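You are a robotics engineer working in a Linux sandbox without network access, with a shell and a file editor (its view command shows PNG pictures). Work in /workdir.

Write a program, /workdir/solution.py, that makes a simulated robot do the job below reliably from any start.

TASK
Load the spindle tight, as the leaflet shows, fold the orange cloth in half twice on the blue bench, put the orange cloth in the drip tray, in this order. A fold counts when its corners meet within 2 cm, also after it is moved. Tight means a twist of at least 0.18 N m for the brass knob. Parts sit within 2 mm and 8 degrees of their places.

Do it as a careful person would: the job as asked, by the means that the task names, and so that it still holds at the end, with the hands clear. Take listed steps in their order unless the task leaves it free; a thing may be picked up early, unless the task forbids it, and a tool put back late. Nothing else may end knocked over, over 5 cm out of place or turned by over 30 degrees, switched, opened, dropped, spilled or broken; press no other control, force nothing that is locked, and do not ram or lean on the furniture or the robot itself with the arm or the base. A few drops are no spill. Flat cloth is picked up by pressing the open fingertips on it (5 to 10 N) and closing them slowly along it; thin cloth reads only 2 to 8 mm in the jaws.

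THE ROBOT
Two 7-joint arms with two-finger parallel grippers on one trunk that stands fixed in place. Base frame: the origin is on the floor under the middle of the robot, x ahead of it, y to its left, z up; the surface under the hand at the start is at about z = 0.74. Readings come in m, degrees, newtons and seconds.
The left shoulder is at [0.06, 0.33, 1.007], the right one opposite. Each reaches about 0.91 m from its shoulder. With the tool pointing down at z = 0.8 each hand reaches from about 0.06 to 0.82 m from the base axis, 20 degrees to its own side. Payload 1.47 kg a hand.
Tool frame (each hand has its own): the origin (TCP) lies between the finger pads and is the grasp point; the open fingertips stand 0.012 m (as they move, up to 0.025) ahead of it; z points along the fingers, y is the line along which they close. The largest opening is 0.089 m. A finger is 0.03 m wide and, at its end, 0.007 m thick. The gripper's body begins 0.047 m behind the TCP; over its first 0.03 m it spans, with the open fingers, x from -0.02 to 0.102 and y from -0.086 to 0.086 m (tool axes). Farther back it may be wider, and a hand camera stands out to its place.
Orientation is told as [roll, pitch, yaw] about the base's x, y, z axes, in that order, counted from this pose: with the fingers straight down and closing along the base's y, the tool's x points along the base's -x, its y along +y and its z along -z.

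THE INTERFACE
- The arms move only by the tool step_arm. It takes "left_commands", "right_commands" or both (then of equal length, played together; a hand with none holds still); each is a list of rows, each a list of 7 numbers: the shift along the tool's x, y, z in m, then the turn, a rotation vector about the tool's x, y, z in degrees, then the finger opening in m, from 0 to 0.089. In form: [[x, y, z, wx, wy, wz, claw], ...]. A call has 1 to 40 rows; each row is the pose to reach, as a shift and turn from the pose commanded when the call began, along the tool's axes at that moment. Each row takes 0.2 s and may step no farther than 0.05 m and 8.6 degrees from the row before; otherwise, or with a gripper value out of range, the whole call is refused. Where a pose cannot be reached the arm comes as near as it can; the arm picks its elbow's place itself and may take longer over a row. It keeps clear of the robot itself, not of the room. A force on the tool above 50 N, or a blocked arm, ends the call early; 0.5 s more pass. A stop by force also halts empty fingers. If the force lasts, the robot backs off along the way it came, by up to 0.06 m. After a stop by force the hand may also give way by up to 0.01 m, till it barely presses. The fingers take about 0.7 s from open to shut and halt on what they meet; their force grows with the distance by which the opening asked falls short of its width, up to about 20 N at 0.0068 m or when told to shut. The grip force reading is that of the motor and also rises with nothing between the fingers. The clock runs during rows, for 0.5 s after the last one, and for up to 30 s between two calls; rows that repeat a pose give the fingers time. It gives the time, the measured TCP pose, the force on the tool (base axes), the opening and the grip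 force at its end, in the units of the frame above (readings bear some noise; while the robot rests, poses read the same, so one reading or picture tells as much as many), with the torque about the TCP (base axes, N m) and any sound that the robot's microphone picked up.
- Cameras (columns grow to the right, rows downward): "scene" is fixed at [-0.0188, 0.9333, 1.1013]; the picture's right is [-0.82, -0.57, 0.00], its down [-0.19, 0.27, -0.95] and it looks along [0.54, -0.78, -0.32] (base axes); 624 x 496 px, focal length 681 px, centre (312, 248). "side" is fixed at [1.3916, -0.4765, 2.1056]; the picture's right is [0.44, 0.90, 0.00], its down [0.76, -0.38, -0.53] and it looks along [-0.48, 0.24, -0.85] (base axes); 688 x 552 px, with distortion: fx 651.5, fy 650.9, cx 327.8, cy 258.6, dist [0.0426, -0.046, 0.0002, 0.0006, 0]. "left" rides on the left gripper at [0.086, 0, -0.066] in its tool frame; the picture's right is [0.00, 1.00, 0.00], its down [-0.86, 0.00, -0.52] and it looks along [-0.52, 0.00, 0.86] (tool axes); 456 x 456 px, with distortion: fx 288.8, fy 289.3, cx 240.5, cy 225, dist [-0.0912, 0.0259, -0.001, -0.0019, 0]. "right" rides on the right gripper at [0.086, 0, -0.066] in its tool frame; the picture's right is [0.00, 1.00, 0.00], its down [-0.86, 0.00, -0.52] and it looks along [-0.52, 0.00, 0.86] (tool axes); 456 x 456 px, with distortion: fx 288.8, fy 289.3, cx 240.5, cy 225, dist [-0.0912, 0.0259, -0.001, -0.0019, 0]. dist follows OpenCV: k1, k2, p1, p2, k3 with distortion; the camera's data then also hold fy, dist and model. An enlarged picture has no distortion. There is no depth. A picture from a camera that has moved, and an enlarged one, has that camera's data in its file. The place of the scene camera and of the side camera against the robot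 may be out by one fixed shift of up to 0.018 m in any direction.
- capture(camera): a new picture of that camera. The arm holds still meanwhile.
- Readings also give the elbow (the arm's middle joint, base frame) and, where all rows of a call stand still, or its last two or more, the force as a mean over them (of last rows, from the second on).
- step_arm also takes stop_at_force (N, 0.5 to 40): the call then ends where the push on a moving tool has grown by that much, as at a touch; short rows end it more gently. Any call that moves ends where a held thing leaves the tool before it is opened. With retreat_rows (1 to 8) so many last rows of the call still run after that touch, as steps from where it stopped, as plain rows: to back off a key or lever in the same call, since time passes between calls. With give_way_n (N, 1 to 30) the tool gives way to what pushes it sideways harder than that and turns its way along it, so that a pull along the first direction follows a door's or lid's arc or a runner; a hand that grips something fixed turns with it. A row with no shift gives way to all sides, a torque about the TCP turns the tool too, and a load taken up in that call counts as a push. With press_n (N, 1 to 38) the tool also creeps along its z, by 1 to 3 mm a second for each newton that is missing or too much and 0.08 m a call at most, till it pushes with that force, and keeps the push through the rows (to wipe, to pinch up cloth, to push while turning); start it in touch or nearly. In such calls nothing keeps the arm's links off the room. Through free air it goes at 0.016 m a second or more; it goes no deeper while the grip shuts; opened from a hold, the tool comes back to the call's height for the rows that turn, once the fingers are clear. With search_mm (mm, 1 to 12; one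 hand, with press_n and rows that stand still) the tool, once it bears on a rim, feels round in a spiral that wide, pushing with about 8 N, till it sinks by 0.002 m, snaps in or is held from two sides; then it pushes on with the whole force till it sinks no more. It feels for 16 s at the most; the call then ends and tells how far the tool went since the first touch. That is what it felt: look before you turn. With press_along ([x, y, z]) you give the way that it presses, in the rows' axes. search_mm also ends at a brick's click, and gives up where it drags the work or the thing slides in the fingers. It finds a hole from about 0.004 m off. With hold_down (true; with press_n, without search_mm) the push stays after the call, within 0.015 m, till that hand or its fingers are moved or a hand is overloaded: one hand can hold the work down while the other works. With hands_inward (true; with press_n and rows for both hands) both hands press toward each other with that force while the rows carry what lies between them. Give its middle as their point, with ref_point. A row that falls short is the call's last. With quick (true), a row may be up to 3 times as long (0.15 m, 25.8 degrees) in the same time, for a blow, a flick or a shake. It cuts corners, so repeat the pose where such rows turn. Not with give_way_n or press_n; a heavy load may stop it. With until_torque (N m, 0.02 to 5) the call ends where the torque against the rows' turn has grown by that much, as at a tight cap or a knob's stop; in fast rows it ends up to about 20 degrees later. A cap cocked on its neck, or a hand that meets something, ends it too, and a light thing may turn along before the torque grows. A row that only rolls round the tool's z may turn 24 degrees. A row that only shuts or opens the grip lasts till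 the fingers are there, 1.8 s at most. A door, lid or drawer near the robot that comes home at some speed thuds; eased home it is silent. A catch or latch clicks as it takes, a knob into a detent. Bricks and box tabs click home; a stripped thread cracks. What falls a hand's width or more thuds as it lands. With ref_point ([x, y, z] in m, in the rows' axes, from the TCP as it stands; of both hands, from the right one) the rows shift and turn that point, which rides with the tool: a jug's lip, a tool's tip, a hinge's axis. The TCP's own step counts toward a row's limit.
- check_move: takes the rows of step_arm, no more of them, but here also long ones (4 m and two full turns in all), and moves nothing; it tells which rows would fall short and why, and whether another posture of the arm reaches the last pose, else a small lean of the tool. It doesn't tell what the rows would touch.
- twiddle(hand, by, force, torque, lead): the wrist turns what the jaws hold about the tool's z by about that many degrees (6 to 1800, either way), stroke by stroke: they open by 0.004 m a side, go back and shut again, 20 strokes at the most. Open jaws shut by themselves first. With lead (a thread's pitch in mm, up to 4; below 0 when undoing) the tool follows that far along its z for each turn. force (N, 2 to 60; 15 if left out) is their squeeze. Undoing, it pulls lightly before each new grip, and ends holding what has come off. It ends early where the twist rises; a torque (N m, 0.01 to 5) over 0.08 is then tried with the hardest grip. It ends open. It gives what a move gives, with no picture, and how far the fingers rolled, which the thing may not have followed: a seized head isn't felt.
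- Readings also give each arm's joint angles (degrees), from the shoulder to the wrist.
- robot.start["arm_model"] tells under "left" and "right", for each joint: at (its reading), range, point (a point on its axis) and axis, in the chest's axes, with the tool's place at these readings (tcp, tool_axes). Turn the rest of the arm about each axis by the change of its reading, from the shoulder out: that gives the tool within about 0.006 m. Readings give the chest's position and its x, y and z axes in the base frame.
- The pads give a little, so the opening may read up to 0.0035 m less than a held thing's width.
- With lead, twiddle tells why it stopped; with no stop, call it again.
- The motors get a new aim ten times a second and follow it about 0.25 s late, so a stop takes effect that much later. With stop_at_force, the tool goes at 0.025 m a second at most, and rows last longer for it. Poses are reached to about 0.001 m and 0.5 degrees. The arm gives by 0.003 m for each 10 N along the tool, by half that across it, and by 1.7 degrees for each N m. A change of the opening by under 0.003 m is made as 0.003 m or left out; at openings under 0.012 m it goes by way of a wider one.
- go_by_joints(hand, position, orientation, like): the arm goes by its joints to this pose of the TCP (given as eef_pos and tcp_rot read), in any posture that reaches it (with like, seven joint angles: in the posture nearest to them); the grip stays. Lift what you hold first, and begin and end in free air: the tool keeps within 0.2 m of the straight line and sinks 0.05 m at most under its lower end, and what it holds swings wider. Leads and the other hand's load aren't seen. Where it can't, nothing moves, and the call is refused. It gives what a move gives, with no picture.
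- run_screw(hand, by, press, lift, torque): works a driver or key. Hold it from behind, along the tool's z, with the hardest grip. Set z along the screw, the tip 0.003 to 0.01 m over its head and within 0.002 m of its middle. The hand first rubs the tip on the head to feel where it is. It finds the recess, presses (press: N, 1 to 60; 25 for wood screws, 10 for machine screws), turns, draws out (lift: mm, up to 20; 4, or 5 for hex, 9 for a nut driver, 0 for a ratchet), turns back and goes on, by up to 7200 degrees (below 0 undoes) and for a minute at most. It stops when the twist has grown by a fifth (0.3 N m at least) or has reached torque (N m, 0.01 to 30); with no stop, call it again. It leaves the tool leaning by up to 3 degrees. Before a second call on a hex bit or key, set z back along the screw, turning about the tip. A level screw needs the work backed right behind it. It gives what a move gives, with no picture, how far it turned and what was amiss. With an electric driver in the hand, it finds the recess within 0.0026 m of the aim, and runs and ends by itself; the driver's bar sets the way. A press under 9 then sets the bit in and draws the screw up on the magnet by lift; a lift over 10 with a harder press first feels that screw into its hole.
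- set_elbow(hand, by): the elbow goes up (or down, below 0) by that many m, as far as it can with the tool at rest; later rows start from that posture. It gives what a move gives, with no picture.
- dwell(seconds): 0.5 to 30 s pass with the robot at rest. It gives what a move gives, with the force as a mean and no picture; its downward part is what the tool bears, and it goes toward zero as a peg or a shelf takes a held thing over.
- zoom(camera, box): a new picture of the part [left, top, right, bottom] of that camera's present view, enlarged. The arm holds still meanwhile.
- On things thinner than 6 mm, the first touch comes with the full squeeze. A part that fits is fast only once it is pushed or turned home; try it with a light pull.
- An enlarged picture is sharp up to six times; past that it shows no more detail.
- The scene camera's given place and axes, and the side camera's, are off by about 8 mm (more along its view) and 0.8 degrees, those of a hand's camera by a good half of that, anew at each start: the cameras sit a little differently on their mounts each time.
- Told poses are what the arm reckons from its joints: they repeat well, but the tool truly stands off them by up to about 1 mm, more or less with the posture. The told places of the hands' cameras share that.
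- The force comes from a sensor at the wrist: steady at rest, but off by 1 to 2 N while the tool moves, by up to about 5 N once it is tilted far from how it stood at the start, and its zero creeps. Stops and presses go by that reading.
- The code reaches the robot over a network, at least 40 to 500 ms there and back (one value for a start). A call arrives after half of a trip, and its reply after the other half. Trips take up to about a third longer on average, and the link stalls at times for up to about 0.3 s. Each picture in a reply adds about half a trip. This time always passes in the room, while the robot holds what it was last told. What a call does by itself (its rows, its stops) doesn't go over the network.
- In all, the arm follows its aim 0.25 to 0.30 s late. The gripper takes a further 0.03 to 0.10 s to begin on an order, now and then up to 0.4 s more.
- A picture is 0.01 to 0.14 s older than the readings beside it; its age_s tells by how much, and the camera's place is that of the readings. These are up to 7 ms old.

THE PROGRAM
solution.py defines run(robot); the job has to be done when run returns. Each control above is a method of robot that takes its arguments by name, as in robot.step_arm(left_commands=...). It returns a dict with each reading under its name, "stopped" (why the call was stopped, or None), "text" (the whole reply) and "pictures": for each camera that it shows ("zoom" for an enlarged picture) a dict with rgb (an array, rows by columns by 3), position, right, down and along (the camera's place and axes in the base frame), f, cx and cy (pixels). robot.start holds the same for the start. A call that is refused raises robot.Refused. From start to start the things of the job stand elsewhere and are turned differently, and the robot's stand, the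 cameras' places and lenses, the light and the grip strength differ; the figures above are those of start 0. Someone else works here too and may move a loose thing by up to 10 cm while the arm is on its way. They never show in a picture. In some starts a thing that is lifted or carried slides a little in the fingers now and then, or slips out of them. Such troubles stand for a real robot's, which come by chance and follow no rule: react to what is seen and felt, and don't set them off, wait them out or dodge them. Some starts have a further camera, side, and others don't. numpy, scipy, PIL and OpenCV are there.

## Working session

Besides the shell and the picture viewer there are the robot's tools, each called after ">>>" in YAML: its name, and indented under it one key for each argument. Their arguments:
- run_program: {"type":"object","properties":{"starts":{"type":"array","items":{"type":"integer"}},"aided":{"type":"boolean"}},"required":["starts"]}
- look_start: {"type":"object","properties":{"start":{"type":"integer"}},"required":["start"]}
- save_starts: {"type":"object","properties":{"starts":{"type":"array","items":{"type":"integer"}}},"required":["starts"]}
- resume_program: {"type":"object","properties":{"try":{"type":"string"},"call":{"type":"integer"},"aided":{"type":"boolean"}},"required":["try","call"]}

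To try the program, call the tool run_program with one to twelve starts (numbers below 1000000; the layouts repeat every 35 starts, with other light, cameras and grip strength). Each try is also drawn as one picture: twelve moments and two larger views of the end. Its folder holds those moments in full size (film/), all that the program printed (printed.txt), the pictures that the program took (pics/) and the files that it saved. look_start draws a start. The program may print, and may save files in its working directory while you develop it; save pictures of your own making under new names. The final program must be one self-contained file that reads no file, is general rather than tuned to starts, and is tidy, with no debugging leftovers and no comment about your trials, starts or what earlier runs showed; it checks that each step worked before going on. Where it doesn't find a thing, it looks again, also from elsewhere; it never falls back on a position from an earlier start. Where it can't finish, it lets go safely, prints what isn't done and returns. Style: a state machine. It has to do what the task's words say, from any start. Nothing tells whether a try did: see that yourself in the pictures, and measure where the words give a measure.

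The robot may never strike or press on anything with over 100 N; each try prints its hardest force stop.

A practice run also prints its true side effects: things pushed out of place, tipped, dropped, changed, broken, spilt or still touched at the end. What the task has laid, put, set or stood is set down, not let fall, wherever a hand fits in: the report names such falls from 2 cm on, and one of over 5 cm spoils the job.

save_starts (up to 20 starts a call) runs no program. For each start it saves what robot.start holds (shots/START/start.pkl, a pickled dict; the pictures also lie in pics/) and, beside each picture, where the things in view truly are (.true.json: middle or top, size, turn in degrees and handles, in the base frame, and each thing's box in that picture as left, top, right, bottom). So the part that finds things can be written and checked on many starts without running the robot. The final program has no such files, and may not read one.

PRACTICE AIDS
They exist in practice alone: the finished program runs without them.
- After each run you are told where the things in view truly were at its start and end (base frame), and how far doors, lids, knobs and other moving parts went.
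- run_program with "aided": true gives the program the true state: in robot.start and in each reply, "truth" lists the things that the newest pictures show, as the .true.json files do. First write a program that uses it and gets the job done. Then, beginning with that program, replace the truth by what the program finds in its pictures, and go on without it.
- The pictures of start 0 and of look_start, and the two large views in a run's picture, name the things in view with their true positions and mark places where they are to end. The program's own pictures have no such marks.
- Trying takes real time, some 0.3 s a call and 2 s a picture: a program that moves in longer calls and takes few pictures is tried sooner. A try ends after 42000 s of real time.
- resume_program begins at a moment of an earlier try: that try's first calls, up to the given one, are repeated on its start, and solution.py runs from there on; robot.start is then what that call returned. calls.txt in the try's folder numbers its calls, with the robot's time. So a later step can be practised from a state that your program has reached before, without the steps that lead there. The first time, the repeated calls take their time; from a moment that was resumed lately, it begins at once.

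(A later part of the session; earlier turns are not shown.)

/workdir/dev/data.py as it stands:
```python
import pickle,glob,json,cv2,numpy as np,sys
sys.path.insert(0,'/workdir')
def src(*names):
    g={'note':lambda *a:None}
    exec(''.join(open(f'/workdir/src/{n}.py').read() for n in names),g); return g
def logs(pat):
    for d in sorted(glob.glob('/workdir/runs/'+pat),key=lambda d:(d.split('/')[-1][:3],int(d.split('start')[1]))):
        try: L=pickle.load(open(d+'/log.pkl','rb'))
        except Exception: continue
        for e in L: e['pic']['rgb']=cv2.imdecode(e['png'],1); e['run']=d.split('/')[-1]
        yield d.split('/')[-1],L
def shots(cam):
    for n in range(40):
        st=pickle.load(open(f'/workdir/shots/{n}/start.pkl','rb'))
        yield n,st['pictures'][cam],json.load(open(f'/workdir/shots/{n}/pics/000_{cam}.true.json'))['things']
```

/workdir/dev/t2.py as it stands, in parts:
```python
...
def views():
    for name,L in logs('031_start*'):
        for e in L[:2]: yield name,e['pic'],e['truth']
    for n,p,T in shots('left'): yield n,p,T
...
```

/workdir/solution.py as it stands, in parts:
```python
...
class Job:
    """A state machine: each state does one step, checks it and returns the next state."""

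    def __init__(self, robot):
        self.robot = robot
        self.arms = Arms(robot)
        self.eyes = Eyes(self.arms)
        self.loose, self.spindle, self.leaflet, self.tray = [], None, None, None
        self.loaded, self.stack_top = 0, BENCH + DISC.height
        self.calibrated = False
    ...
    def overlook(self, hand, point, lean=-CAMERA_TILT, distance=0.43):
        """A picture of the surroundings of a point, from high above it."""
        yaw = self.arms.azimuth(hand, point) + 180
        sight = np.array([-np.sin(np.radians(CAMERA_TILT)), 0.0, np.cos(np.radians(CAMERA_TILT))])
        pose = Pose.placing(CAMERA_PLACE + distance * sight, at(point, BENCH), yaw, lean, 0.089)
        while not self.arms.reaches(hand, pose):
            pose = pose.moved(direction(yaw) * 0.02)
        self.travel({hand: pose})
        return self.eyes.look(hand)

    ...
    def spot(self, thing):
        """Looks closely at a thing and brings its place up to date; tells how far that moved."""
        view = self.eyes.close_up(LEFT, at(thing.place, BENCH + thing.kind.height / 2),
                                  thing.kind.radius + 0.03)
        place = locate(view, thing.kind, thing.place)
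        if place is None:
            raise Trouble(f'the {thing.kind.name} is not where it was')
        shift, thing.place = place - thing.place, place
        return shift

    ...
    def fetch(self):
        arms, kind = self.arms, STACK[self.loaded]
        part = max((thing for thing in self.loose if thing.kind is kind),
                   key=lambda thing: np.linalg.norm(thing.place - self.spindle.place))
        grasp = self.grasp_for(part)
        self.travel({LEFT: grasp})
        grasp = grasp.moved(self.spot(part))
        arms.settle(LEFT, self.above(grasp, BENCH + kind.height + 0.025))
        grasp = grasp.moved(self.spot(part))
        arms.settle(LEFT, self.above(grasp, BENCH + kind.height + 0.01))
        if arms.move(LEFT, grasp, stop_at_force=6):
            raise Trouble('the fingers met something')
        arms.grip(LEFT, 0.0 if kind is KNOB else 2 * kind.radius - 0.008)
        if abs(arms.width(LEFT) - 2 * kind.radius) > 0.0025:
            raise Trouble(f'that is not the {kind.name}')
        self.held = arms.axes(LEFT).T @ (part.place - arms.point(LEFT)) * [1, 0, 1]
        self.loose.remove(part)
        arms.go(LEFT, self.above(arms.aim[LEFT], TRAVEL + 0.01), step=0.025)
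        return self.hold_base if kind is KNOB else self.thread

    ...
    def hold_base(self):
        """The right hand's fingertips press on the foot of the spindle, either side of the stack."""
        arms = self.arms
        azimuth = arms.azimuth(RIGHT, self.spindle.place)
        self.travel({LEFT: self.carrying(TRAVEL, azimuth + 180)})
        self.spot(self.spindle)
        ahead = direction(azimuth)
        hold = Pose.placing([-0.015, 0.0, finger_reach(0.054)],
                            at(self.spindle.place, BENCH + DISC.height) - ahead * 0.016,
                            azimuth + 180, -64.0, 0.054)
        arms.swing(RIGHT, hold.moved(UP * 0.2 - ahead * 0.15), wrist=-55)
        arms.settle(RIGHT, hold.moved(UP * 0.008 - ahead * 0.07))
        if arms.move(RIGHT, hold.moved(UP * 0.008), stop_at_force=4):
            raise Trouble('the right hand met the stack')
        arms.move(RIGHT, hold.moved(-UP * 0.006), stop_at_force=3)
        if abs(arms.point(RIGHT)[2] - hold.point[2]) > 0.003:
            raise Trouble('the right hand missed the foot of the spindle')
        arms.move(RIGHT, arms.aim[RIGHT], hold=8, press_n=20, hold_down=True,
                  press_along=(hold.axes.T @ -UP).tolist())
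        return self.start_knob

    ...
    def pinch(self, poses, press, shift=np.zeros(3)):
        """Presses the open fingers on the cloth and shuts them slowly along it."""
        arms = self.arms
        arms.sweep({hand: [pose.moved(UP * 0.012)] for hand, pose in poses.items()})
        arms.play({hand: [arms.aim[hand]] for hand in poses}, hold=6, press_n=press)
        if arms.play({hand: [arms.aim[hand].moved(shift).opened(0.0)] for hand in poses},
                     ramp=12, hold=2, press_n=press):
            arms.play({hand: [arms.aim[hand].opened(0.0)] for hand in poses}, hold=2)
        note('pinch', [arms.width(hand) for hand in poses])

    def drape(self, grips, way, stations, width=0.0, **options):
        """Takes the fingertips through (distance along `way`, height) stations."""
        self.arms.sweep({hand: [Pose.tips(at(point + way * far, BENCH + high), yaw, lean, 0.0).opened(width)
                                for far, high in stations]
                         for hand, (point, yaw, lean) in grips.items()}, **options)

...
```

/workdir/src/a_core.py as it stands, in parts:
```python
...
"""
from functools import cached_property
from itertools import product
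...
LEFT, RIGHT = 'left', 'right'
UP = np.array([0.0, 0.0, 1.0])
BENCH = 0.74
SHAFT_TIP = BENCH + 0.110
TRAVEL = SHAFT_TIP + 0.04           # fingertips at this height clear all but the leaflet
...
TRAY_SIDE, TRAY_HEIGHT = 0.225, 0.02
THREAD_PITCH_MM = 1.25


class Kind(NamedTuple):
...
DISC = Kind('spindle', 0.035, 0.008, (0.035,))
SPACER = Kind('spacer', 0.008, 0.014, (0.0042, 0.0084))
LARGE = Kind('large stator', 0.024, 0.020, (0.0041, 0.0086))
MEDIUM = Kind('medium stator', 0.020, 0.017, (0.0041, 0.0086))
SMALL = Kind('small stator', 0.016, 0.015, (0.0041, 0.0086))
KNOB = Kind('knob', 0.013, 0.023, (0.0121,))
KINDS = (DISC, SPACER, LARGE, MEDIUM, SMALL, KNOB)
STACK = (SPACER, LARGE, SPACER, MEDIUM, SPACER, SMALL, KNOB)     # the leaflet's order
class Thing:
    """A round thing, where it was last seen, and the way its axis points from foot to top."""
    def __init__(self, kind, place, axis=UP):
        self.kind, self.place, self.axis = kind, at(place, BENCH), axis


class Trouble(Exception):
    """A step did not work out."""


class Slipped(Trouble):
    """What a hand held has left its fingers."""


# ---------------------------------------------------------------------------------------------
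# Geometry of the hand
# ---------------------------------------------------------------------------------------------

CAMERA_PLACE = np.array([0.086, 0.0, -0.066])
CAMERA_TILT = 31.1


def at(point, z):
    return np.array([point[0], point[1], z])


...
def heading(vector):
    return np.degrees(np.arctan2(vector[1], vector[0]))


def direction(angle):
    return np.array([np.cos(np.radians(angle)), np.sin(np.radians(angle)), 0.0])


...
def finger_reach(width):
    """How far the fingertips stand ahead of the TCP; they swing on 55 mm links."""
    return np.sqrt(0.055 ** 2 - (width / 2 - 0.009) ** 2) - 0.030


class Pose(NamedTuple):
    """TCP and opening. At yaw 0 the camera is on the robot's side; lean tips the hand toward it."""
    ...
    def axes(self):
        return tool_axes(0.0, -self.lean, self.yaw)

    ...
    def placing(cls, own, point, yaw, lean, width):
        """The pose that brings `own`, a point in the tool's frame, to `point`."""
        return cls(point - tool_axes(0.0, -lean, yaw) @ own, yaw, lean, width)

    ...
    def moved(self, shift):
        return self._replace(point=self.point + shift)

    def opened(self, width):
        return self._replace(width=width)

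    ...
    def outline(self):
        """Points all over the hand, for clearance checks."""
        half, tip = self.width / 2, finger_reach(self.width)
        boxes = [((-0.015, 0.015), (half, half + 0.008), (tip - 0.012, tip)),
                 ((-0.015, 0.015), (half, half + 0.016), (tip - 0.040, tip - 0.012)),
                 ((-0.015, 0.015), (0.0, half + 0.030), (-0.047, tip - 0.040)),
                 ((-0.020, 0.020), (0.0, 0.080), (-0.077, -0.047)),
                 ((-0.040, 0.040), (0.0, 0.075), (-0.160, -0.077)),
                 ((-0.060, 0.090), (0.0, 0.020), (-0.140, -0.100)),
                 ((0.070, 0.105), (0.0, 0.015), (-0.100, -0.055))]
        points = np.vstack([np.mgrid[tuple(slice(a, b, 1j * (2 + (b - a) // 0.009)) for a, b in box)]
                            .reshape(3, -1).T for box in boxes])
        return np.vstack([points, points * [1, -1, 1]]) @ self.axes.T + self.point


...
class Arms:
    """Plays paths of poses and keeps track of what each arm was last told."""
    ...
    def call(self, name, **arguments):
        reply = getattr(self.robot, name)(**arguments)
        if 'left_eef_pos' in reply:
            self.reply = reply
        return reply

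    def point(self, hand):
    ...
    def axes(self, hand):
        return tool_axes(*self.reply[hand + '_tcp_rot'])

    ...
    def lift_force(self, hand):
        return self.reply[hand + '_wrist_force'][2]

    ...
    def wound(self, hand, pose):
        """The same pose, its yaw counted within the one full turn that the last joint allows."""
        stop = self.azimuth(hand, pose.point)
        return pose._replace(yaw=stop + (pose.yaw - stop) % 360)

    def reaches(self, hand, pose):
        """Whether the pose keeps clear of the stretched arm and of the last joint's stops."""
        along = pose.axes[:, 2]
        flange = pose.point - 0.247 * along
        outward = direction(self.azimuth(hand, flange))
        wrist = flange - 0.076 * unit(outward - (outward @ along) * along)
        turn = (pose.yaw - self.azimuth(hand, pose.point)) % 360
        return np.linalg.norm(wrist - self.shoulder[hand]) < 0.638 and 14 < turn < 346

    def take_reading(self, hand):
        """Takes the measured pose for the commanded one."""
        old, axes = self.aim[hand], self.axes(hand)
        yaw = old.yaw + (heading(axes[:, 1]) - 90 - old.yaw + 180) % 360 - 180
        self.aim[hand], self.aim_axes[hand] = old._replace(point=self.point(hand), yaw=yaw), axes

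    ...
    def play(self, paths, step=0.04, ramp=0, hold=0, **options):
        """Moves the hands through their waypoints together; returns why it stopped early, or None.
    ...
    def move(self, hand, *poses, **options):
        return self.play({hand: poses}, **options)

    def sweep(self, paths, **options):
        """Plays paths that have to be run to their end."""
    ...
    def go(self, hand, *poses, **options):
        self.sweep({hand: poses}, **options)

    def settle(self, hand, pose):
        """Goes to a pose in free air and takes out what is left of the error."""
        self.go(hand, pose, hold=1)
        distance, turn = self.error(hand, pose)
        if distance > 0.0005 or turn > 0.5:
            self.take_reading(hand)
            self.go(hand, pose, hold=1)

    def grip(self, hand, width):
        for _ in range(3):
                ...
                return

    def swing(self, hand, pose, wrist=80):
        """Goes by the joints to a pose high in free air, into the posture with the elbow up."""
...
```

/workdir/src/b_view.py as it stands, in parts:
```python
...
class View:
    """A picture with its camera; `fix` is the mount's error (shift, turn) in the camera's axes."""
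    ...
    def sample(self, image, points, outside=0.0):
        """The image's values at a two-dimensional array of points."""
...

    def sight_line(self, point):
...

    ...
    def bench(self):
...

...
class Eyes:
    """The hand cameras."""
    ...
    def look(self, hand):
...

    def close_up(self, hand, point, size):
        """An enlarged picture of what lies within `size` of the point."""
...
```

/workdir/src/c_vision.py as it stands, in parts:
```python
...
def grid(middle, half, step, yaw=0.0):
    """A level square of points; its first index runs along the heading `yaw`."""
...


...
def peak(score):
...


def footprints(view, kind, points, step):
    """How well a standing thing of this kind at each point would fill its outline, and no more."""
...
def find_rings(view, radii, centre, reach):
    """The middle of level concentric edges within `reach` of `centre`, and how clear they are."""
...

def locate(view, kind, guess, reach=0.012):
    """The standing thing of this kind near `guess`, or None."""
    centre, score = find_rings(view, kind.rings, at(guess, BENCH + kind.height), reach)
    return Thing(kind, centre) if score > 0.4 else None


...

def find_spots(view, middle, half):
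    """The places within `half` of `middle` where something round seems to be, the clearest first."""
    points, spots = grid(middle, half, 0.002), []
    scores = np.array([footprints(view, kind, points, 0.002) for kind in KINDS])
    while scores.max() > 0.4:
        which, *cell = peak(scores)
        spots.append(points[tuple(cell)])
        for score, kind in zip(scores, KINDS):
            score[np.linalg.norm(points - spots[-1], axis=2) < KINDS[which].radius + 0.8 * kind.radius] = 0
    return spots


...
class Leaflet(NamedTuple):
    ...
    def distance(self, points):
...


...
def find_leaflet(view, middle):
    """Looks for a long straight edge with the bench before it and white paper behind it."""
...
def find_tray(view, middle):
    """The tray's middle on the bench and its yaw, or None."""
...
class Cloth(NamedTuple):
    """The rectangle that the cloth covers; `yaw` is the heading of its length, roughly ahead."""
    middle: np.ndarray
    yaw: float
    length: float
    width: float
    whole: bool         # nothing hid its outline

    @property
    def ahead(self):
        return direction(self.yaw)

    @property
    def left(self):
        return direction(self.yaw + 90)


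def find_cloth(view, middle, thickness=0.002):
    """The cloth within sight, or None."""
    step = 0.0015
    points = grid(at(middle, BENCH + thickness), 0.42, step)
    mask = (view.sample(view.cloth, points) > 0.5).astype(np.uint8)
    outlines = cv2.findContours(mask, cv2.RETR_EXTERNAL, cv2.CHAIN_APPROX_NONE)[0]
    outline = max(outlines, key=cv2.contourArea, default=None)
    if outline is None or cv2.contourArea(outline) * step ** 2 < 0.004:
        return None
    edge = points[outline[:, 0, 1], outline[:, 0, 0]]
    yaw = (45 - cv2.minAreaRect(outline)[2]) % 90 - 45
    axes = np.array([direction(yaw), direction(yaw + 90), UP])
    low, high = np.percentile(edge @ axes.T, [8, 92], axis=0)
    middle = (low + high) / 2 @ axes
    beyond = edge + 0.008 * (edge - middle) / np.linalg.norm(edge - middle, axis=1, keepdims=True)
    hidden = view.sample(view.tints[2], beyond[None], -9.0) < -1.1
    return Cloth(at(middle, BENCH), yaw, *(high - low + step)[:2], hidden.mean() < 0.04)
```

```bash
cd /workdir && grep -h -E "twiddle|knob|pull" runs/031_start{0,1,25}/dbg.txt | cut -c1-330 | head -32; grep -A14 -E "^.* twiddle" runs/031_start1/trace.txt | cut -c1-200 | head -24; ls runs/031_start0; cat runs/031_start0/printed.txt | head
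```

```text
[154] start_knob 213.9
held knob [ 0.1 -0.5  0.2] 0
knob touch 0.8486
knob turned 0.848
knob turned 0.8475
pull -2.6 0.8475
twiddle 1080 0.1 0.8454 5, -0.0002, 1.0069]|chest axes: [[1.0, 0.0, 0.0005], [0.0, 1.0, 0.0002], [-0.0005, -0.0002, 1.0]]|fingers rolled: 950.0|strokes: 6 [-19.3, 25.5, 46.5, 107.1, -22.0, 57.2, -175.2]
twiddle 1080 0.1 0.8443 0, 0.0002], [-0.0004, -0.0002, 1.0]]|fingers rolled: 669.0|strokes: 6|stopped: the twist at the wrist rose to the torque asked for [-0.9, 20.4, 25.2, 107.6, -11.0, 54.9, -76.6]
twiddle 120 0.21 0.8443 .0, 0.0001], [-0.0004, -0.0001, 1.0]]|fingers rolled: 10.0|strokes: 2|stopped: the twist at the wrist rose to the torque asked for [-3.2, 20.5, 27.7, 108.0, -12.2, 54.6, -92.9]
twiddle 120 0.3 0.8442 1.0, 0.0001], [-0.0004, -0.0001, 1.0]]|fingers rolled: 1.0|strokes: 2|stopped: the twist at the wrist rose to the torque asked for [-4.2, 20.4, 28.8, 108.5, -12.4, 54.1, -99.8]
[145] start_knob 219.7
held knob [-0.3 -0.   0.2] 0
knob touch 0.8484
knob turned 0.8477
knob turned 0.8472
pull -0.8 0.8472
twiddle 1080 0.1 0.8452 4, -0.0001, 1.0069]|chest axes: [[1.0, 0.0, 0.0003], [0.0, 1.0, 0.0002], [-0.0003, -0.0002, 1.0]]|fingers rolled: 910.0|strokes: 6 [-8.5, 5.9, 4.9, 125.0, 0.2, 49.6, -150.5]
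twiddle 1080 0.1 0.8445 0, 0.0002], [-0.0003, -0.0002, 1.0]]|fingers rolled: 669.0|strokes: 6|stopped: the twist at the wrist rose to the torque asked for [-5.7, 6.0, 2.3, 125.0, 0.1, 49.6, -87.4]
twiddle 120 0.21 0.845 .0, 0.0002], [-0.0003, -0.0002, 1.0]]|fingers rolled: 10.0|strokes: 2|stopped: the twist at the wrist rose to the torque asked for [-6.3, 5.9, 3.0, 125.1, -0.2, 49.5, -99.6]
twiddle 120 0.3 0.8454 1.0, 0.0002], [-0.0003, -0.0002, 1.0]]|fingers rolled: 1.0|strokes: 2|stopped: the twist at the wrist rose to the torque asked for [-6.7, 5.6, 3.4, 125.4, -0.6, 49.1, -108.2]
[147] start_knob 230.6
held knob [0.  0.5 0.3] 1
knob touch 0.848
knob turned 0.8478
knob turned 0.8472
pull -5.2 0.8472
twiddle 1080 0.1 0.8454 0, -0.0004, 1.0069]|chest axes: [[1.0, 0.0, 0.0002], [0.0, 1.0, 0.0002], [-0.0002, -0.0002, 1.0]]|fingers rolled: 970.0|strokes: 6 [49.1, -55.3, -50.1, 161.3, -43.0, 68.1, -175.2]
twiddle 1080 0.1 0.8433 0, 0.0002], [-0.0002, -0.0002, 1.0]]|fingers rolled: 643.0|strokes: 6|stopped: the twist at the wrist rose to the torque asked for [19.2, -40.1, -22.2, 164.5, -17.5, 54.0, -65.9]
twiddle 120 0.21 0.8433 .0, 0.0002], [-0.0002, -0.0002, 1.0]]|fingers rolled: 10.0|strokes: 2|stopped: the twist at the wrist rose to the torque asked for [21.8, -40.4, -24.7, 164.1, -19.4, 54.8, -77.3]
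twiddle 120 0.3 0.8431 1.0, 0.0002], [-0.0002, -0.0002, 1.0]]|fingers rolled: 1.0|strokes: 2|stopped: the twist at the wrist rose to the torque asked for [24.1, -41.0, -26.9, 164.0, -21.3, 55.4, -87.6]
158 303.6 twiddle l 0  [0.5248, 0.3576, 0.8805] [-0.3, 0.7, 33.2] [-0.3, 0.2, -0.4] 0.0387 0.0 [-8, 6, 5, 125, 0, 50, -150] 
159 360.2 twiddle l 0  [0.5246, 0.3567, 0.8798] [0.6, 0.3, 96.1] [-0.6, 0.3, -0.2] 0.0393 0.1 [-6, 6, 2, 125, 0, 50, -87] the twist at the wrist rose to the torqu
160 373.2 twiddle l 0  [0.5249, 0.3572, 0.8803] [0.4, 0.2, 83.6] [-0.4, 0.4, -0.2] 0.0387 0.1 [-6, 6, 3, 125, 0, 50, -100] the twist at the wrist rose to the torqu
161 386.5 twiddle l 0  [0.5246, 0.3567, 0.8807] [0.1, -0.1, 74.7] [-0.5, 0.4, -0.3] 0.0387 0.1 [-7, 6, 3, 125, -1, 49, -108] the twist at the wrist rose to the torqu
162 387.6 step_arm l 2  [0.5245, 0.3561, 0.944] [0.1, -0.1, 74.6] [-0.7, 0.3, -0.3] 0.0387 0.0 [-7, 1, 4, 120, 0, 59, -108] 
163 389.4 step_arm r 5  [0.5084, 0.3328, 0.771] [0.3, 65.8, -123.7] [2.1, 3.7, 9.4] 0.0536 0.1 [60, 72, -8, 76, -4, -33, 11] 
164 391.2 step_arm r 5  [0.466, 0.2719, 0.7723] [0.0, 62.3, -124.4] [-0.6, 0.2, -1.0] 0.054 0.1 [62, 59, -9, 100, -3, -42, 10] 
calls.txt
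dbg.txt
film
film.png
log.pkl
pics
printed.txt
solution.py
trace.txt
```

```bash
cd /workdir && python3 - <<'E'
s=open('src/a_core.py').read()
s=s.replace('''        self.kind, self.place, self.axis = kind, at(place, BENCH), axis

''','''        self.kind, self.place, self.axis = kind, at(place, BENCH), axis

    @property
    def stands(self):
        return self.axis[2] > 0.5

    @property
    def height(self):
        return self.kind.height if self.axis[2] else 2 * self.kind.radius

    @property
    def centre(self):
        return self.place + UP * self.height / 2


class Hold(NamedTuple):
    """A part in the left hand: its foot in the tool's frame, and the lean that has it upright."""
    kind: Kind
    foot: np.ndarray
    lean: float

''')
s=s.replace('''                 ((0.070, 0.105), (0.0, 0.015), (-0.100, -0.055))]''','''                 ((0.070, 0.105), (0.0, 0.015), (-0.100, -0.055)),
                 ((-0.045, 0.045), (0.045, 0.045), (-0.280, -0.160))]''')
s=s.replace('''        reply = getattr(self.robot, name)(**arguments)
''','''        try:
            reply = getattr(self.robot, name)(**arguments)
        except self.robot.Refused as refusal:
            raise Trouble(f'{name} was refused') from refusal
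''')
s=s.replace('''        """Whether the pose keeps clear of the stretched arm and of the last joint's stops."""''','''        """Whether the pose keeps off the stretched and the folded arm and the last joint's stops."""''')
s=s.replace("return np.linalg.norm(wrist - self.shoulder[hand]) < 0.638 and 14 < turn < 346","return 0.19 < np.linalg.norm(wrist - self.shoulder[hand]) < 0.638 and 14 < turn < 346")
s=s.replace("THREAD_PITCH_MM = 1.25","THREAD_PITCH_MM = 1.25\nKNOB_NECK_RADIUS, KNOB_NECK_HEIGHT = 0.008, 0.009\nCLOTH_SIDE = 0.292")
open('src/a_core.py','w').write(s)

s=open('src/c_vision.py').read()
old=s[s.index('def locate(view'):s.index('def find_spots')]
new='''def find_standing(view, kind, guess, reach=0.012):
    """The thing of this kind that stands on one of its ends near `guess`, or None."""
    top = at(guess, BENCH + kind.height)
    if kind is KNOB:
        centre, score = find_rings(view, (SPACER.rings[0], KNOB_NECK_RADIUS), top, reach + 0.005)
        if score > 0.4:
            return Thing(kind, centre, -UP)
    centre, score = find_rings(view, kind.rings, top, reach)
    return Thing(kind, centre) if score > 0.4 else None


def silhouette(view, thing, points, step):
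    """The cells of the grid `points` that a lying thing hides."""
    kind, turn = thing.kind, np.linspace(0, 2 * np.pi, 32)[:, None]
    rim = np.cos(turn) * np.cross(UP, thing.axis) + np.sin(turn) * UP
    neck = KNOB_NECK_HEIGHT if kind is KNOB else 0.0
    mask = np.zeros(points.shape[:2], np.uint8)
    for radius, ends in ((kind.radius, (neck, kind.height)), (KNOB_NECK_RADIUS, (0.0, neck))):
        rays = np.vstack([thing.centre + thing.axis * (end - kind.height / 2) + radius * rim
                          for end in ends]) - view.centre
        cast = view.centre + rays * (points[0, 0, 2] - view.centre[2]) / rays[:, 2:]
        cells = np.round((cast - points[0, 0])[:, 1::-1] / step * 16).astype(np.int32)
        cv2.fillConvexPoly(mask, cv2.convexHull(cells), 1, shift=4)
    return mask


def find_lying(view, kinds, guess, reach=0.012):
    """The thing of one of these kinds that lies on its side near `guess`, or None."""
    step, fits = 0.0004, []
    for kind in kinds:
        middle = at(guess, BENCH + kind.radius)
        points = grid(middle, 1.7 * kind.radius + 0.004, step)
        clutter = view.sample(view.clutter, grid(middle, 1.7 * kind.radius + 0.004 + reach, step), 0.5)
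        for yaw in range(0, 360 if kind is KNOB else 180, 5):
            mask = silhouette(view, Thing(kind, guess, direction(yaw)), points, step)
            inner, outer = mask - cv2.erode(mask, None, iterations=4), cv2.dilate(mask, None, iterations=4) - mask
            weights = (mask / mask.sum() + inner / inner.sum()) / 2 - outer / outer.sum()
            score = cv2.matchTemplate(clutter, weights.astype(np.float32), cv2.TM_CCORR)
            shift = (np.array(peak(score)) - (len(score) - 1) / 2) * step
            fits.append((score.max(), Thing(kind, guess + at(shift, 0), direction(yaw))))
    score, thing = max(fits, key=lambda fit: fit[0])
    return thing if score > 0.6 else None


def identify(view, guess):
    """The thing that a close-up shows near `guess`, or None."""
    points, fits = grid(guess, 0.055, 0.0006), []
    for kind in KINDS:
        score = footprints(view, kind, points, 0.0006)
        score[np.linalg.norm(points - guess, axis=2) > 0.012] = 0
        fits.append((score.max(), kind, points[peak(score)]))
    for score, kind, place in sorted(fits, key=lambda fit: -fit[0]):
        thing = find_standing(view, kind, place, 0.005) if score > 0.35 else None
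        if thing:
            return thing
    return find_lying(view, set(STACK), guess)


'''
s=s.replace(old,new).replace("while scores.max() > 0.4:","while scores.max() > 0.48:")
s=s.replace("    whole: bool         # nothing hid its outline\n","")
old=s[s.index("    middle = (low + high) / 2 @ axes"):]
new='''    return Cloth(at((low + high) / 2 @ axes, BENCH), yaw, *(high - low + step)[:2])


def lies_as_seen(view, cloth, margin):
    """Whether a picture from close by agrees with where the cloth was seen."""
    step = 0.003
    points = grid(at(view.centre, BENCH + 0.002), 0.21, step)
    outside = np.maximum(np.abs((points - cloth.middle) @ cloth.ahead) - cloth.length / 2,
                         np.abs((points - cloth.middle) @ cloth.left) - cloth.width / 2)
    wrong = (view.sample(view.cloth, points)[outside > margin].sum()
             + view.sample(view.bench, points)[outside < -margin].sum())
    return wrong * step ** 2 < 0.001
'''
s=s.replace(old,new)
s=s.replace('''    @property
    def left(self):
        return direction(self.yaw + 90)
''','''    @property
    def left(self):
        return direction(self.yaw + 90)

    def measures(self, length, width):
        """Whether it covers these shares of its side."""
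        excess = np.array([self.length - length * CLOTH_SIDE, self.width - width * CLOTH_SIDE])
        return -0.02 < excess.min() and excess.max() < 0.025
''')
open('src/c_vision.py','w').write(s)
E
cat > src/d_job.py <<'E'


# ---------------------------------------------------------------------------------------------
# The job
# ---------------------------------------------------------------------------------------------

OUTLOOKS = (((0.56, 0.25), -31.0), ((0.36, 0.25), -12.0), ((0.62, 0.02), -31.0),
            ((0.52, 0.44), -22.0), ((0.36, -0.02), -12.0), ((0.56, -0.22), -31.0))
LOWEST_LEAN = -63.0


class Job:
    """A state machine: each state does one step, checks it and returns the next state."""

    def __init__(self, robot):
        self.arms = Arms(robot)
        self.eyes = Eyes(self.arms)
        self.calibrated = False
        self.views, self.loose, self.spindle, self.leaflet = [], [], None, None
        self.held, self.loaded, self.tight = None, 0, False
        self.cloth = Cloth(np.array([0.48, -0.07, BENCH]), 0.0, CLOTH_SIDE, CLOTH_SIDE)
        self.folds, self.stowed = 0, False

    def run(self):
        state, failures, reached = self.wake, 0, None
        while state:
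            progress = (self.loaded, self.tight, self.folds)
            failures, reached = failures * (progress == reached), progress
            try:
                state = state()
            except Trouble as trouble:
                print(f'{state.__name__}: {trouble}')
                failures += 1
                state = self.recover if failures < 6 else self.give_up

    def next_step(self):
        if not self.calibrated:
            return self.calibrate
        if self.held:
            return self.put_down
        if self.loaded < len(STACK):
            return self.fetch
        return self.inspect_cloth if self.tight else self.hold_base

    def recover(self):
        self.free_hands()
        return self.survey

    def give_up(self):
        for step in (self.free_hands, lambda: self.held and self.put_down()):
            try:
                step()
            except Trouble as trouble:
                print(f'letting go: {trouble}')
        missing = [(self.tight, 'the spindle is not loaded tight'),
                   (self.folds == 2, 'the cloth is not folded twice'),
                   (self.stowed, 'the cloth is not in the drip tray')]
        print('Not done: ' + '; '.join(text for done, text in missing if not done) + '.')

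    # ----- moving about -----

    @property
    def stack_top(self):
        return BENCH + DISC.height + sum(kind.height for kind in STACK[:self.loaded])

    def stack_distance(self, points):
        posts, top = [(0.005, SHAFT_TIP)], BENCH
        for kind in (DISC, *STACK[:self.loaded]):
            top += kind.height
            posts.append((kind.radius, top))
        apart = np.hypot(*(points - self.spindle.place)[:, :2].T)
        return min(np.maximum(apart - radius, points[:, 2] - top).min() for radius, top in posts)

    def clearance(self, pose, but=None):
        """The least distance between the hand and the things round it."""
        points = pose.outline()
        posts = [(thing.place, thing.kind.radius + 0.004 * (not thing.stands), BENCH + thing.height)
                 for thing in self.loose if thing is not but]
        posts += [(shoulder, 0.07, 1.1) for shoulder in self.arms.shoulder.values()]
        gaps = [np.maximum(np.hypot(*(points - place)[:, :2].T) - radius, points[:, 2] - top).min()
                for place, radius, top in posts]
        if self.spindle and self.spindle is not but:
            gaps.append(self.stack_distance(points))
        return min(gaps + ([self.leaflet.distance(points)] if self.leaflet else []))

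    def within_reach(self, hand, pose):
        return self.arms.reaches(hand, pose) and self.arms.reaches(hand, self.above(pose))

    def choose(self, poses, but=None, room=0.02):
        """The left hand's pose with the most room; of equally good ones, the easiest to get to."""
        def merit(pose):
            return (min(self.clearance(pose, but), room) - 2e-4 * abs(pose.lean)
                    - 1e-5 * abs(pose.yaw - self.arms.aim[LEFT].yaw))

        best = max((self.arms.wound(LEFT, pose) for pose in poses if self.within_reach(LEFT, pose)),
                   key=merit, default=None)
        if best is None or self.clearance(best, but) < 0:
            raise Trouble('there is no room for the hand')
        return best

    @staticmethod
    def above(pose, height=TRAVEL):
        tips = pose.point + pose.axes[:, 2] * finger_reach(pose.width)
        return pose.moved(UP * max(0.0, height - tips[2]))

    def travel(self, hand, goal):
        """Lifts the hand clear of everything and takes it over its goal."""
        height = TRAVEL + (0.012 if self.held or self.loaded == len(STACK) else 0.0)
        self.arms.go(hand, self.above(self.arms.aim[hand], height),
                     self.above(self.arms.wound(hand, goal), height))

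    def park(self, hand):
        shoulder = self.arms.shoulder[hand]
        return Pose(shoulder + [0.26, 0.12 * np.sign(shoulder[1]), 0.05], 180.0, 0.0,
                    self.arms.aim[hand].width)

    def come_in_low(self, hand, pose):
        """Swings the hand into the posture that holds it nearly level, above and short of a pose."""
        high = pose.moved(UP * 0.2)
        for back in (0.15, 0.1, 0.05, 0.0):
            if self.arms.reaches(hand, high.moved(direction(pose.yaw) * back)):
                break
        self.arms.swing(hand, high.moved(direction(pose.yaw) * back), wrist=-55)

    def leave_low(self, hand):
        """Takes the load off a nearly level hand, draws it back and swings it upright."""
        arms = self.arms
        for _ in range(6):
            arms.move(hand, arms.aim[hand].moved(UP * 0.007), step=0.004, hold=2)
            if arms.lift_force(hand) < 2.5:
                break
        arms.take_reading(hand)
        pose, back = arms.aim[hand], direction(arms.aim[hand].yaw)
        arms.go(hand, pose.moved(UP * 0.008), pose.moved(UP * 0.015 + back * 0.05), step=0.012)
        arms.go(hand, pose.moved(UP * 0.2 + back * 0.08))
        arms.swing(hand, self.park(hand))

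    def free_hands(self):
        """Lifts both hands into free air. A part stays in the fingers, anything else is let go."""
        arms = self.arms
        if self.held and not self.grips(self.held.kind):
            self.held = None
        for hand in (LEFT, RIGHT):
            arms.take_reading(hand)
            if not (hand == LEFT and self.held):
                arms.grip(hand, min(arms.width(hand) + 0.016, 0.089))
            if arms.aim[hand].lean < -45:
                self.leave_low(hand)
            else:
                arms.move(hand, self.above(arms.aim[hand], TRAVEL + 0.012), step=0.02)
        self.travel(RIGHT, self.park(RIGHT))

    # ----- finding things -----

    def wake(self):
        for hand in (RIGHT, LEFT):
            self.arms.swing(hand, self.park(hand))
        return self.survey

    def overlook(self, hand, point, lean=-CAMERA_TILT):
        """A picture of the surroundings of a point, from high above it."""
        yaw = self.arms.azimuth(hand, point) + 180
        sight = np.array([-np.sin(np.radians(CAMERA_TILT)), 0.0, np.cos(np.radians(CAMERA_TILT))])
        pose = Pose.placing(CAMERA_PLACE + 0.43 * sight, at(point, BENCH), yaw, lean,
                            self.arms.aim[hand].width if self.held else 0.089)
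        for back in sorted(np.arange(-0.1, 0.3, 0.02), key=abs):
            if self.arms.reaches(hand, pose.moved(direction(yaw) * back)):
                self.travel(hand, pose.moved(direction(yaw) * back))
                return self.eyes.look(hand)
        raise Trouble('that place is out of sight')

    def missing(self):
        """The kinds of the parts that should lie loose on the bench and have not been seen."""
        kinds = list(STACK[self.loaded + bool(self.held):])
        for thing in self.loose:
            if thing.kind in kinds:
                kinds.remove(thing.kind)
        return kinds

    def is_new(self, view, spot):
        """Whether a spot is open to the eye and not taken by a known thing."""
        sight = view.sight_line(spot + UP * 0.01)
        return not (self.leaflet and self.leaflet.distance(sight) < 0.002
                    or self.spindle and self.stack_distance(sight) < 0.002
                    or any(np.linalg.norm(thing.place - spot) < thing.kind.radius + 0.008
                           for thing in self.loose))

    def survey(self):
        """Looks the bench over, from further places for as long as something is missing."""
        known, self.views, self.loose, self.spindle = self.spindle, [], [], None
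        for point, lean in OUTLOOKS:
            view = self.overlook(LEFT, point, lean)
            self.views.append(view)
            if len(self.views) == 1 or not self.leaflet:
                self.leaflet = find_leaflet(view, np.array([0.68, 0.23, BENCH])) or self.leaflet
            spots = find_spots(view, at(point, BENCH), 0.36)
            if known and not self.spindle:
                spots.insert(0, known.place)
            for spot in spots:
                if self.is_new(view, spot) and (self.missing() or not self.spindle):
                    thing = identify(self.eyes.close_up(LEFT, spot + UP * 0.01, 0.055), spot)
                    if thing and thing.kind is DISC:
                        self.spindle = thing
                        self.loose = [part for part in self.loose if self.stack_distance(
                            view.sight_line(part.centre)) > 0]
                    elif thing and thing.kind in self.missing():
                        self.loose.append(thing)
            if self.spindle and self.leaflet and not self.missing():
                return self.next_step()
        if not (self.spindle and self.leaflet):
            raise Trouble('the spindle or its leaflet is nowhere to be seen')
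        return self.next_step()

    def spot(self, thing, reach=0.012):
        """Looks closely at a thing and brings its place up to date."""
        view = self.eyes.close_up(LEFT, thing.centre, thing.kind.radius + reach + 0.015)
        found = (find_standing(view, thing.kind, thing.place, reach) if thing.axis[2]
                 else find_lying(view, [thing.kind], thing.place, reach))
        if not found or found.stands != thing.stands:
            raise Trouble(f'the {thing.kind.name} is not where it was')
        thing.place, thing.axis = found.place, found.axis
        return view

    def calibrate(self):
        """Finds how the left camera sits by turning it round a stator, high up and low down."""
        def poses(thing, height):
            azimuth = self.arms.azimuth(LEFT, thing.place)
            round_it = [Pose.tips(at(thing.place, height), azimuth + turn, 0.0, 0.03)
                        for turn in (70, 180, 290)]
            return [pose for pose in round_it if self.within_reach(LEFT, pose)
                    and min(self.clearance(pose), self.clearance(self.above(pose))) > 0.02]

        low, sightings = BENCH + 0.055, []
        stator = max((thing for thing in self.loose if thing.kind in (LARGE, MEDIUM, SMALL) and thing.stands),
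                     key=lambda thing: len(poses(thing, low)) + len(poses(thing, TRAVEL))
                     - abs(np.linalg.norm(thing.place - self.arms.shoulder[LEFT]) - 0.52), default=None)
        if not stator or len(poses(stator, TRAVEL)) < 2:
            raise Trouble('no stator stands free enough to set the camera by')
        for round_it in (poses(stator, TRAVEL), poses(stator, low)[::-1]):
            for pose in round_it:
                self.travel(LEFT, pose)
                self.arms.settle(LEFT, pose)
                sightings.append((self.spot(stator, 0.025), copy(stator)))
            stator.place = self.eyes.calibrate(LEFT, sightings)
        self.calibrated = True
        return self.survey

    # ----- loading the spindle -----

    def grips(self, kind):
        return abs(self.arms.width(LEFT) - 2 * kind.radius) < 0.003

    def check_hold(self):
        if not self.grips(self.held.kind):
            raise Slipped(f'the {self.held.kind.name} has left the fingers')

    def foot(self):
        return self.arms.point(LEFT) + self.arms.axes(LEFT) @ self.held.foot

    def grasps(self, part):
        """The poses that grip a part, with the fingers still open round it."""
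        kind, width, yaws = part.kind, 2 * part.kind.radius, np.arange(0.0, 360.0, 10.0)
        if part.stands:
            # Leaning lets the shaft pass beside the palm while the stack is low.
            leans = [0.0] if kind is KNOB else [22.0] if self.stack_top < SHAFT_TIP - 0.07 else [0.0, 22.0]
            return [Pose.placing([0.0, 0.0, finger_reach(width)],
                                 part.place + UP * (0.011 if kind is KNOB else 0.0068 if lean else 0.003),
                                 yaw, lean, width + 0.016) for yaw, lean in product(yaws, leans)]
        if not part.axis[2]:
            yaws = heading(part.axis) + np.array([180.0] if kind is KNOB else [0.0, 180.0])
        point, offset, lean = part.centre, -0.007, 0.0
        if kind is KNOB:
            point, offset, lean = at(point + part.axis * KNOB_NECK_HEIGHT / 2, BENCH + kind.radius), -0.003, 18.0
        return [Pose.placing([offset, 0.0, finger_reach(width) - 0.005], point, yaw, lean, width + 0.02)
                for yaw in yaws]

    def fetch(self):
        arms, kind = self.arms, STACK[self.loaded]
        options = [thing for thing in self.loose if thing.kind is kind]
        if not options:
            raise Trouble(f'the {kind.name} is nowhere to be seen')
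        part = min(options, key=lambda thing: (thing.stands, np.linalg.norm(thing.place - self.spindle.place)))
        grasp = self.choose(self.grasps(part), but=part)
        self.travel(LEFT, grasp)
        for height in (0.025, 0.01):
            self.spot(part)
            grasp = min((arms.wound(LEFT, pose) for pose in self.grasps(part)),
                        key=lambda pose: abs(pose.yaw - grasp.yaw) + abs(pose.lean - grasp.lean))
            arms.settle(LEFT, self.above(grasp, BENCH + part.height + height))
        if arms.move(LEFT, grasp, stop_at_force=6):
            raise Trouble('the fingers met something')
        arms.grip(LEFT, 0.0 if kind is KNOB else 2 * kind.radius - 0.008)
        if not self.grips(kind):
            raise Trouble(f'the fingers missed the {kind.name}')
        foot = part.place if part.stands else part.centre + direction(grasp.yaw) * kind.height / 2
        self.held = Hold(kind, arms.axes(LEFT).T @ (foot - arms.point(LEFT)) * [1, 0, 1],
                         grasp.lean if part.stands else grasp.lean - 90)
        self.loose.remove(part)
        arms.go(LEFT, self.above(arms.aim[LEFT], TRAVEL + 0.012), step=0.025)
        if not part.stands:
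            return self.put_down
        return self.hold_base if kind is KNOB else self.thread

    def carrying(self, place, height, yaw=None):
        """The pose that has the held part's foot at this height over a place."""
        aim = self.arms.aim[LEFT]
        return Pose.placing(self.held.foot, at(place, height), aim.yaw if yaw is None else yaw,
                            max(self.held.lean, LOWEST_LEAN), aim.width)

    def put_down(self):
        """Stands the held part on a free patch of the bench."""
        arms, poses = self.arms, []
        for place in grid(np.array([0.52, 0.25, BENCH]), 0.18, 0.03).reshape(-1, 3):
            patch = grid(place, 0.045, 0.005)
            if (any(view.sample(view.bench, patch).mean() > 0.97 for view in self.views)
                    and np.linalg.norm(place - self.spindle.place) > 0.11
                    and arms.reaches(LEFT, Pose.tips(at(place, TRAVEL), 180.0, 0.0, 0.04))):
                poses.append(self.carrying(place, BENCH, arms.azimuth(LEFT, place) + 180))
        pose = self.choose(poses, room=0.05)
        if pose.lean < -45:
            self.travel(LEFT, self.park(LEFT))
            self.come_in_low(LEFT, pose)
        self.travel(LEFT, pose)
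        arms.go(LEFT, pose.moved(UP * 0.025), step=0.025, hold=1)
        if not arms.move(LEFT, pose.moved(-UP * 0.012), stop_at_force=2.5):
            raise Trouble('the part did not touch down')
        self.check_hold()
        arms.grip(LEFT, 2 * self.held.kind.radius + 0.02)
        self.held = None
        return self.recover

    def line_up(self, yaw):
        """Brings the held part just over the tip of the shaft."""
        self.travel(LEFT, self.carrying(self.spindle.place, SHAFT_TIP, yaw))
        self.arms.settle(LEFT, self.carrying(self.spindle.place, SHAFT_TIP + 0.015))
        self.spot(self.spindle)

    def lower_to(self, height):
        """Lowers the held part straight down; tells whether it touched something."""
        touched = self.arms.move(LEFT, self.arms.aim[LEFT].moved(UP * (height - self.foot()[2])),
                                 stop_at_force=3.5)
        self.check_hold()
        return bool(touched)

    def feel_for_hole(self):
        aim = self.arms.aim[LEFT]
        self.arms.move(LEFT, aim, hold=3, press_n=5, search_mm=4, press_along=(aim.axes.T @ -UP).tolist())
        self.check_hold()

    def slide_down_shaft(self):
        self.arms.settle(LEFT, self.carrying(self.spindle.place, SHAFT_TIP + 0.005))
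        for _ in range(4):
            if not self.lower_to(self.stack_top - 0.008):
                raise Trouble('the part found no seat')
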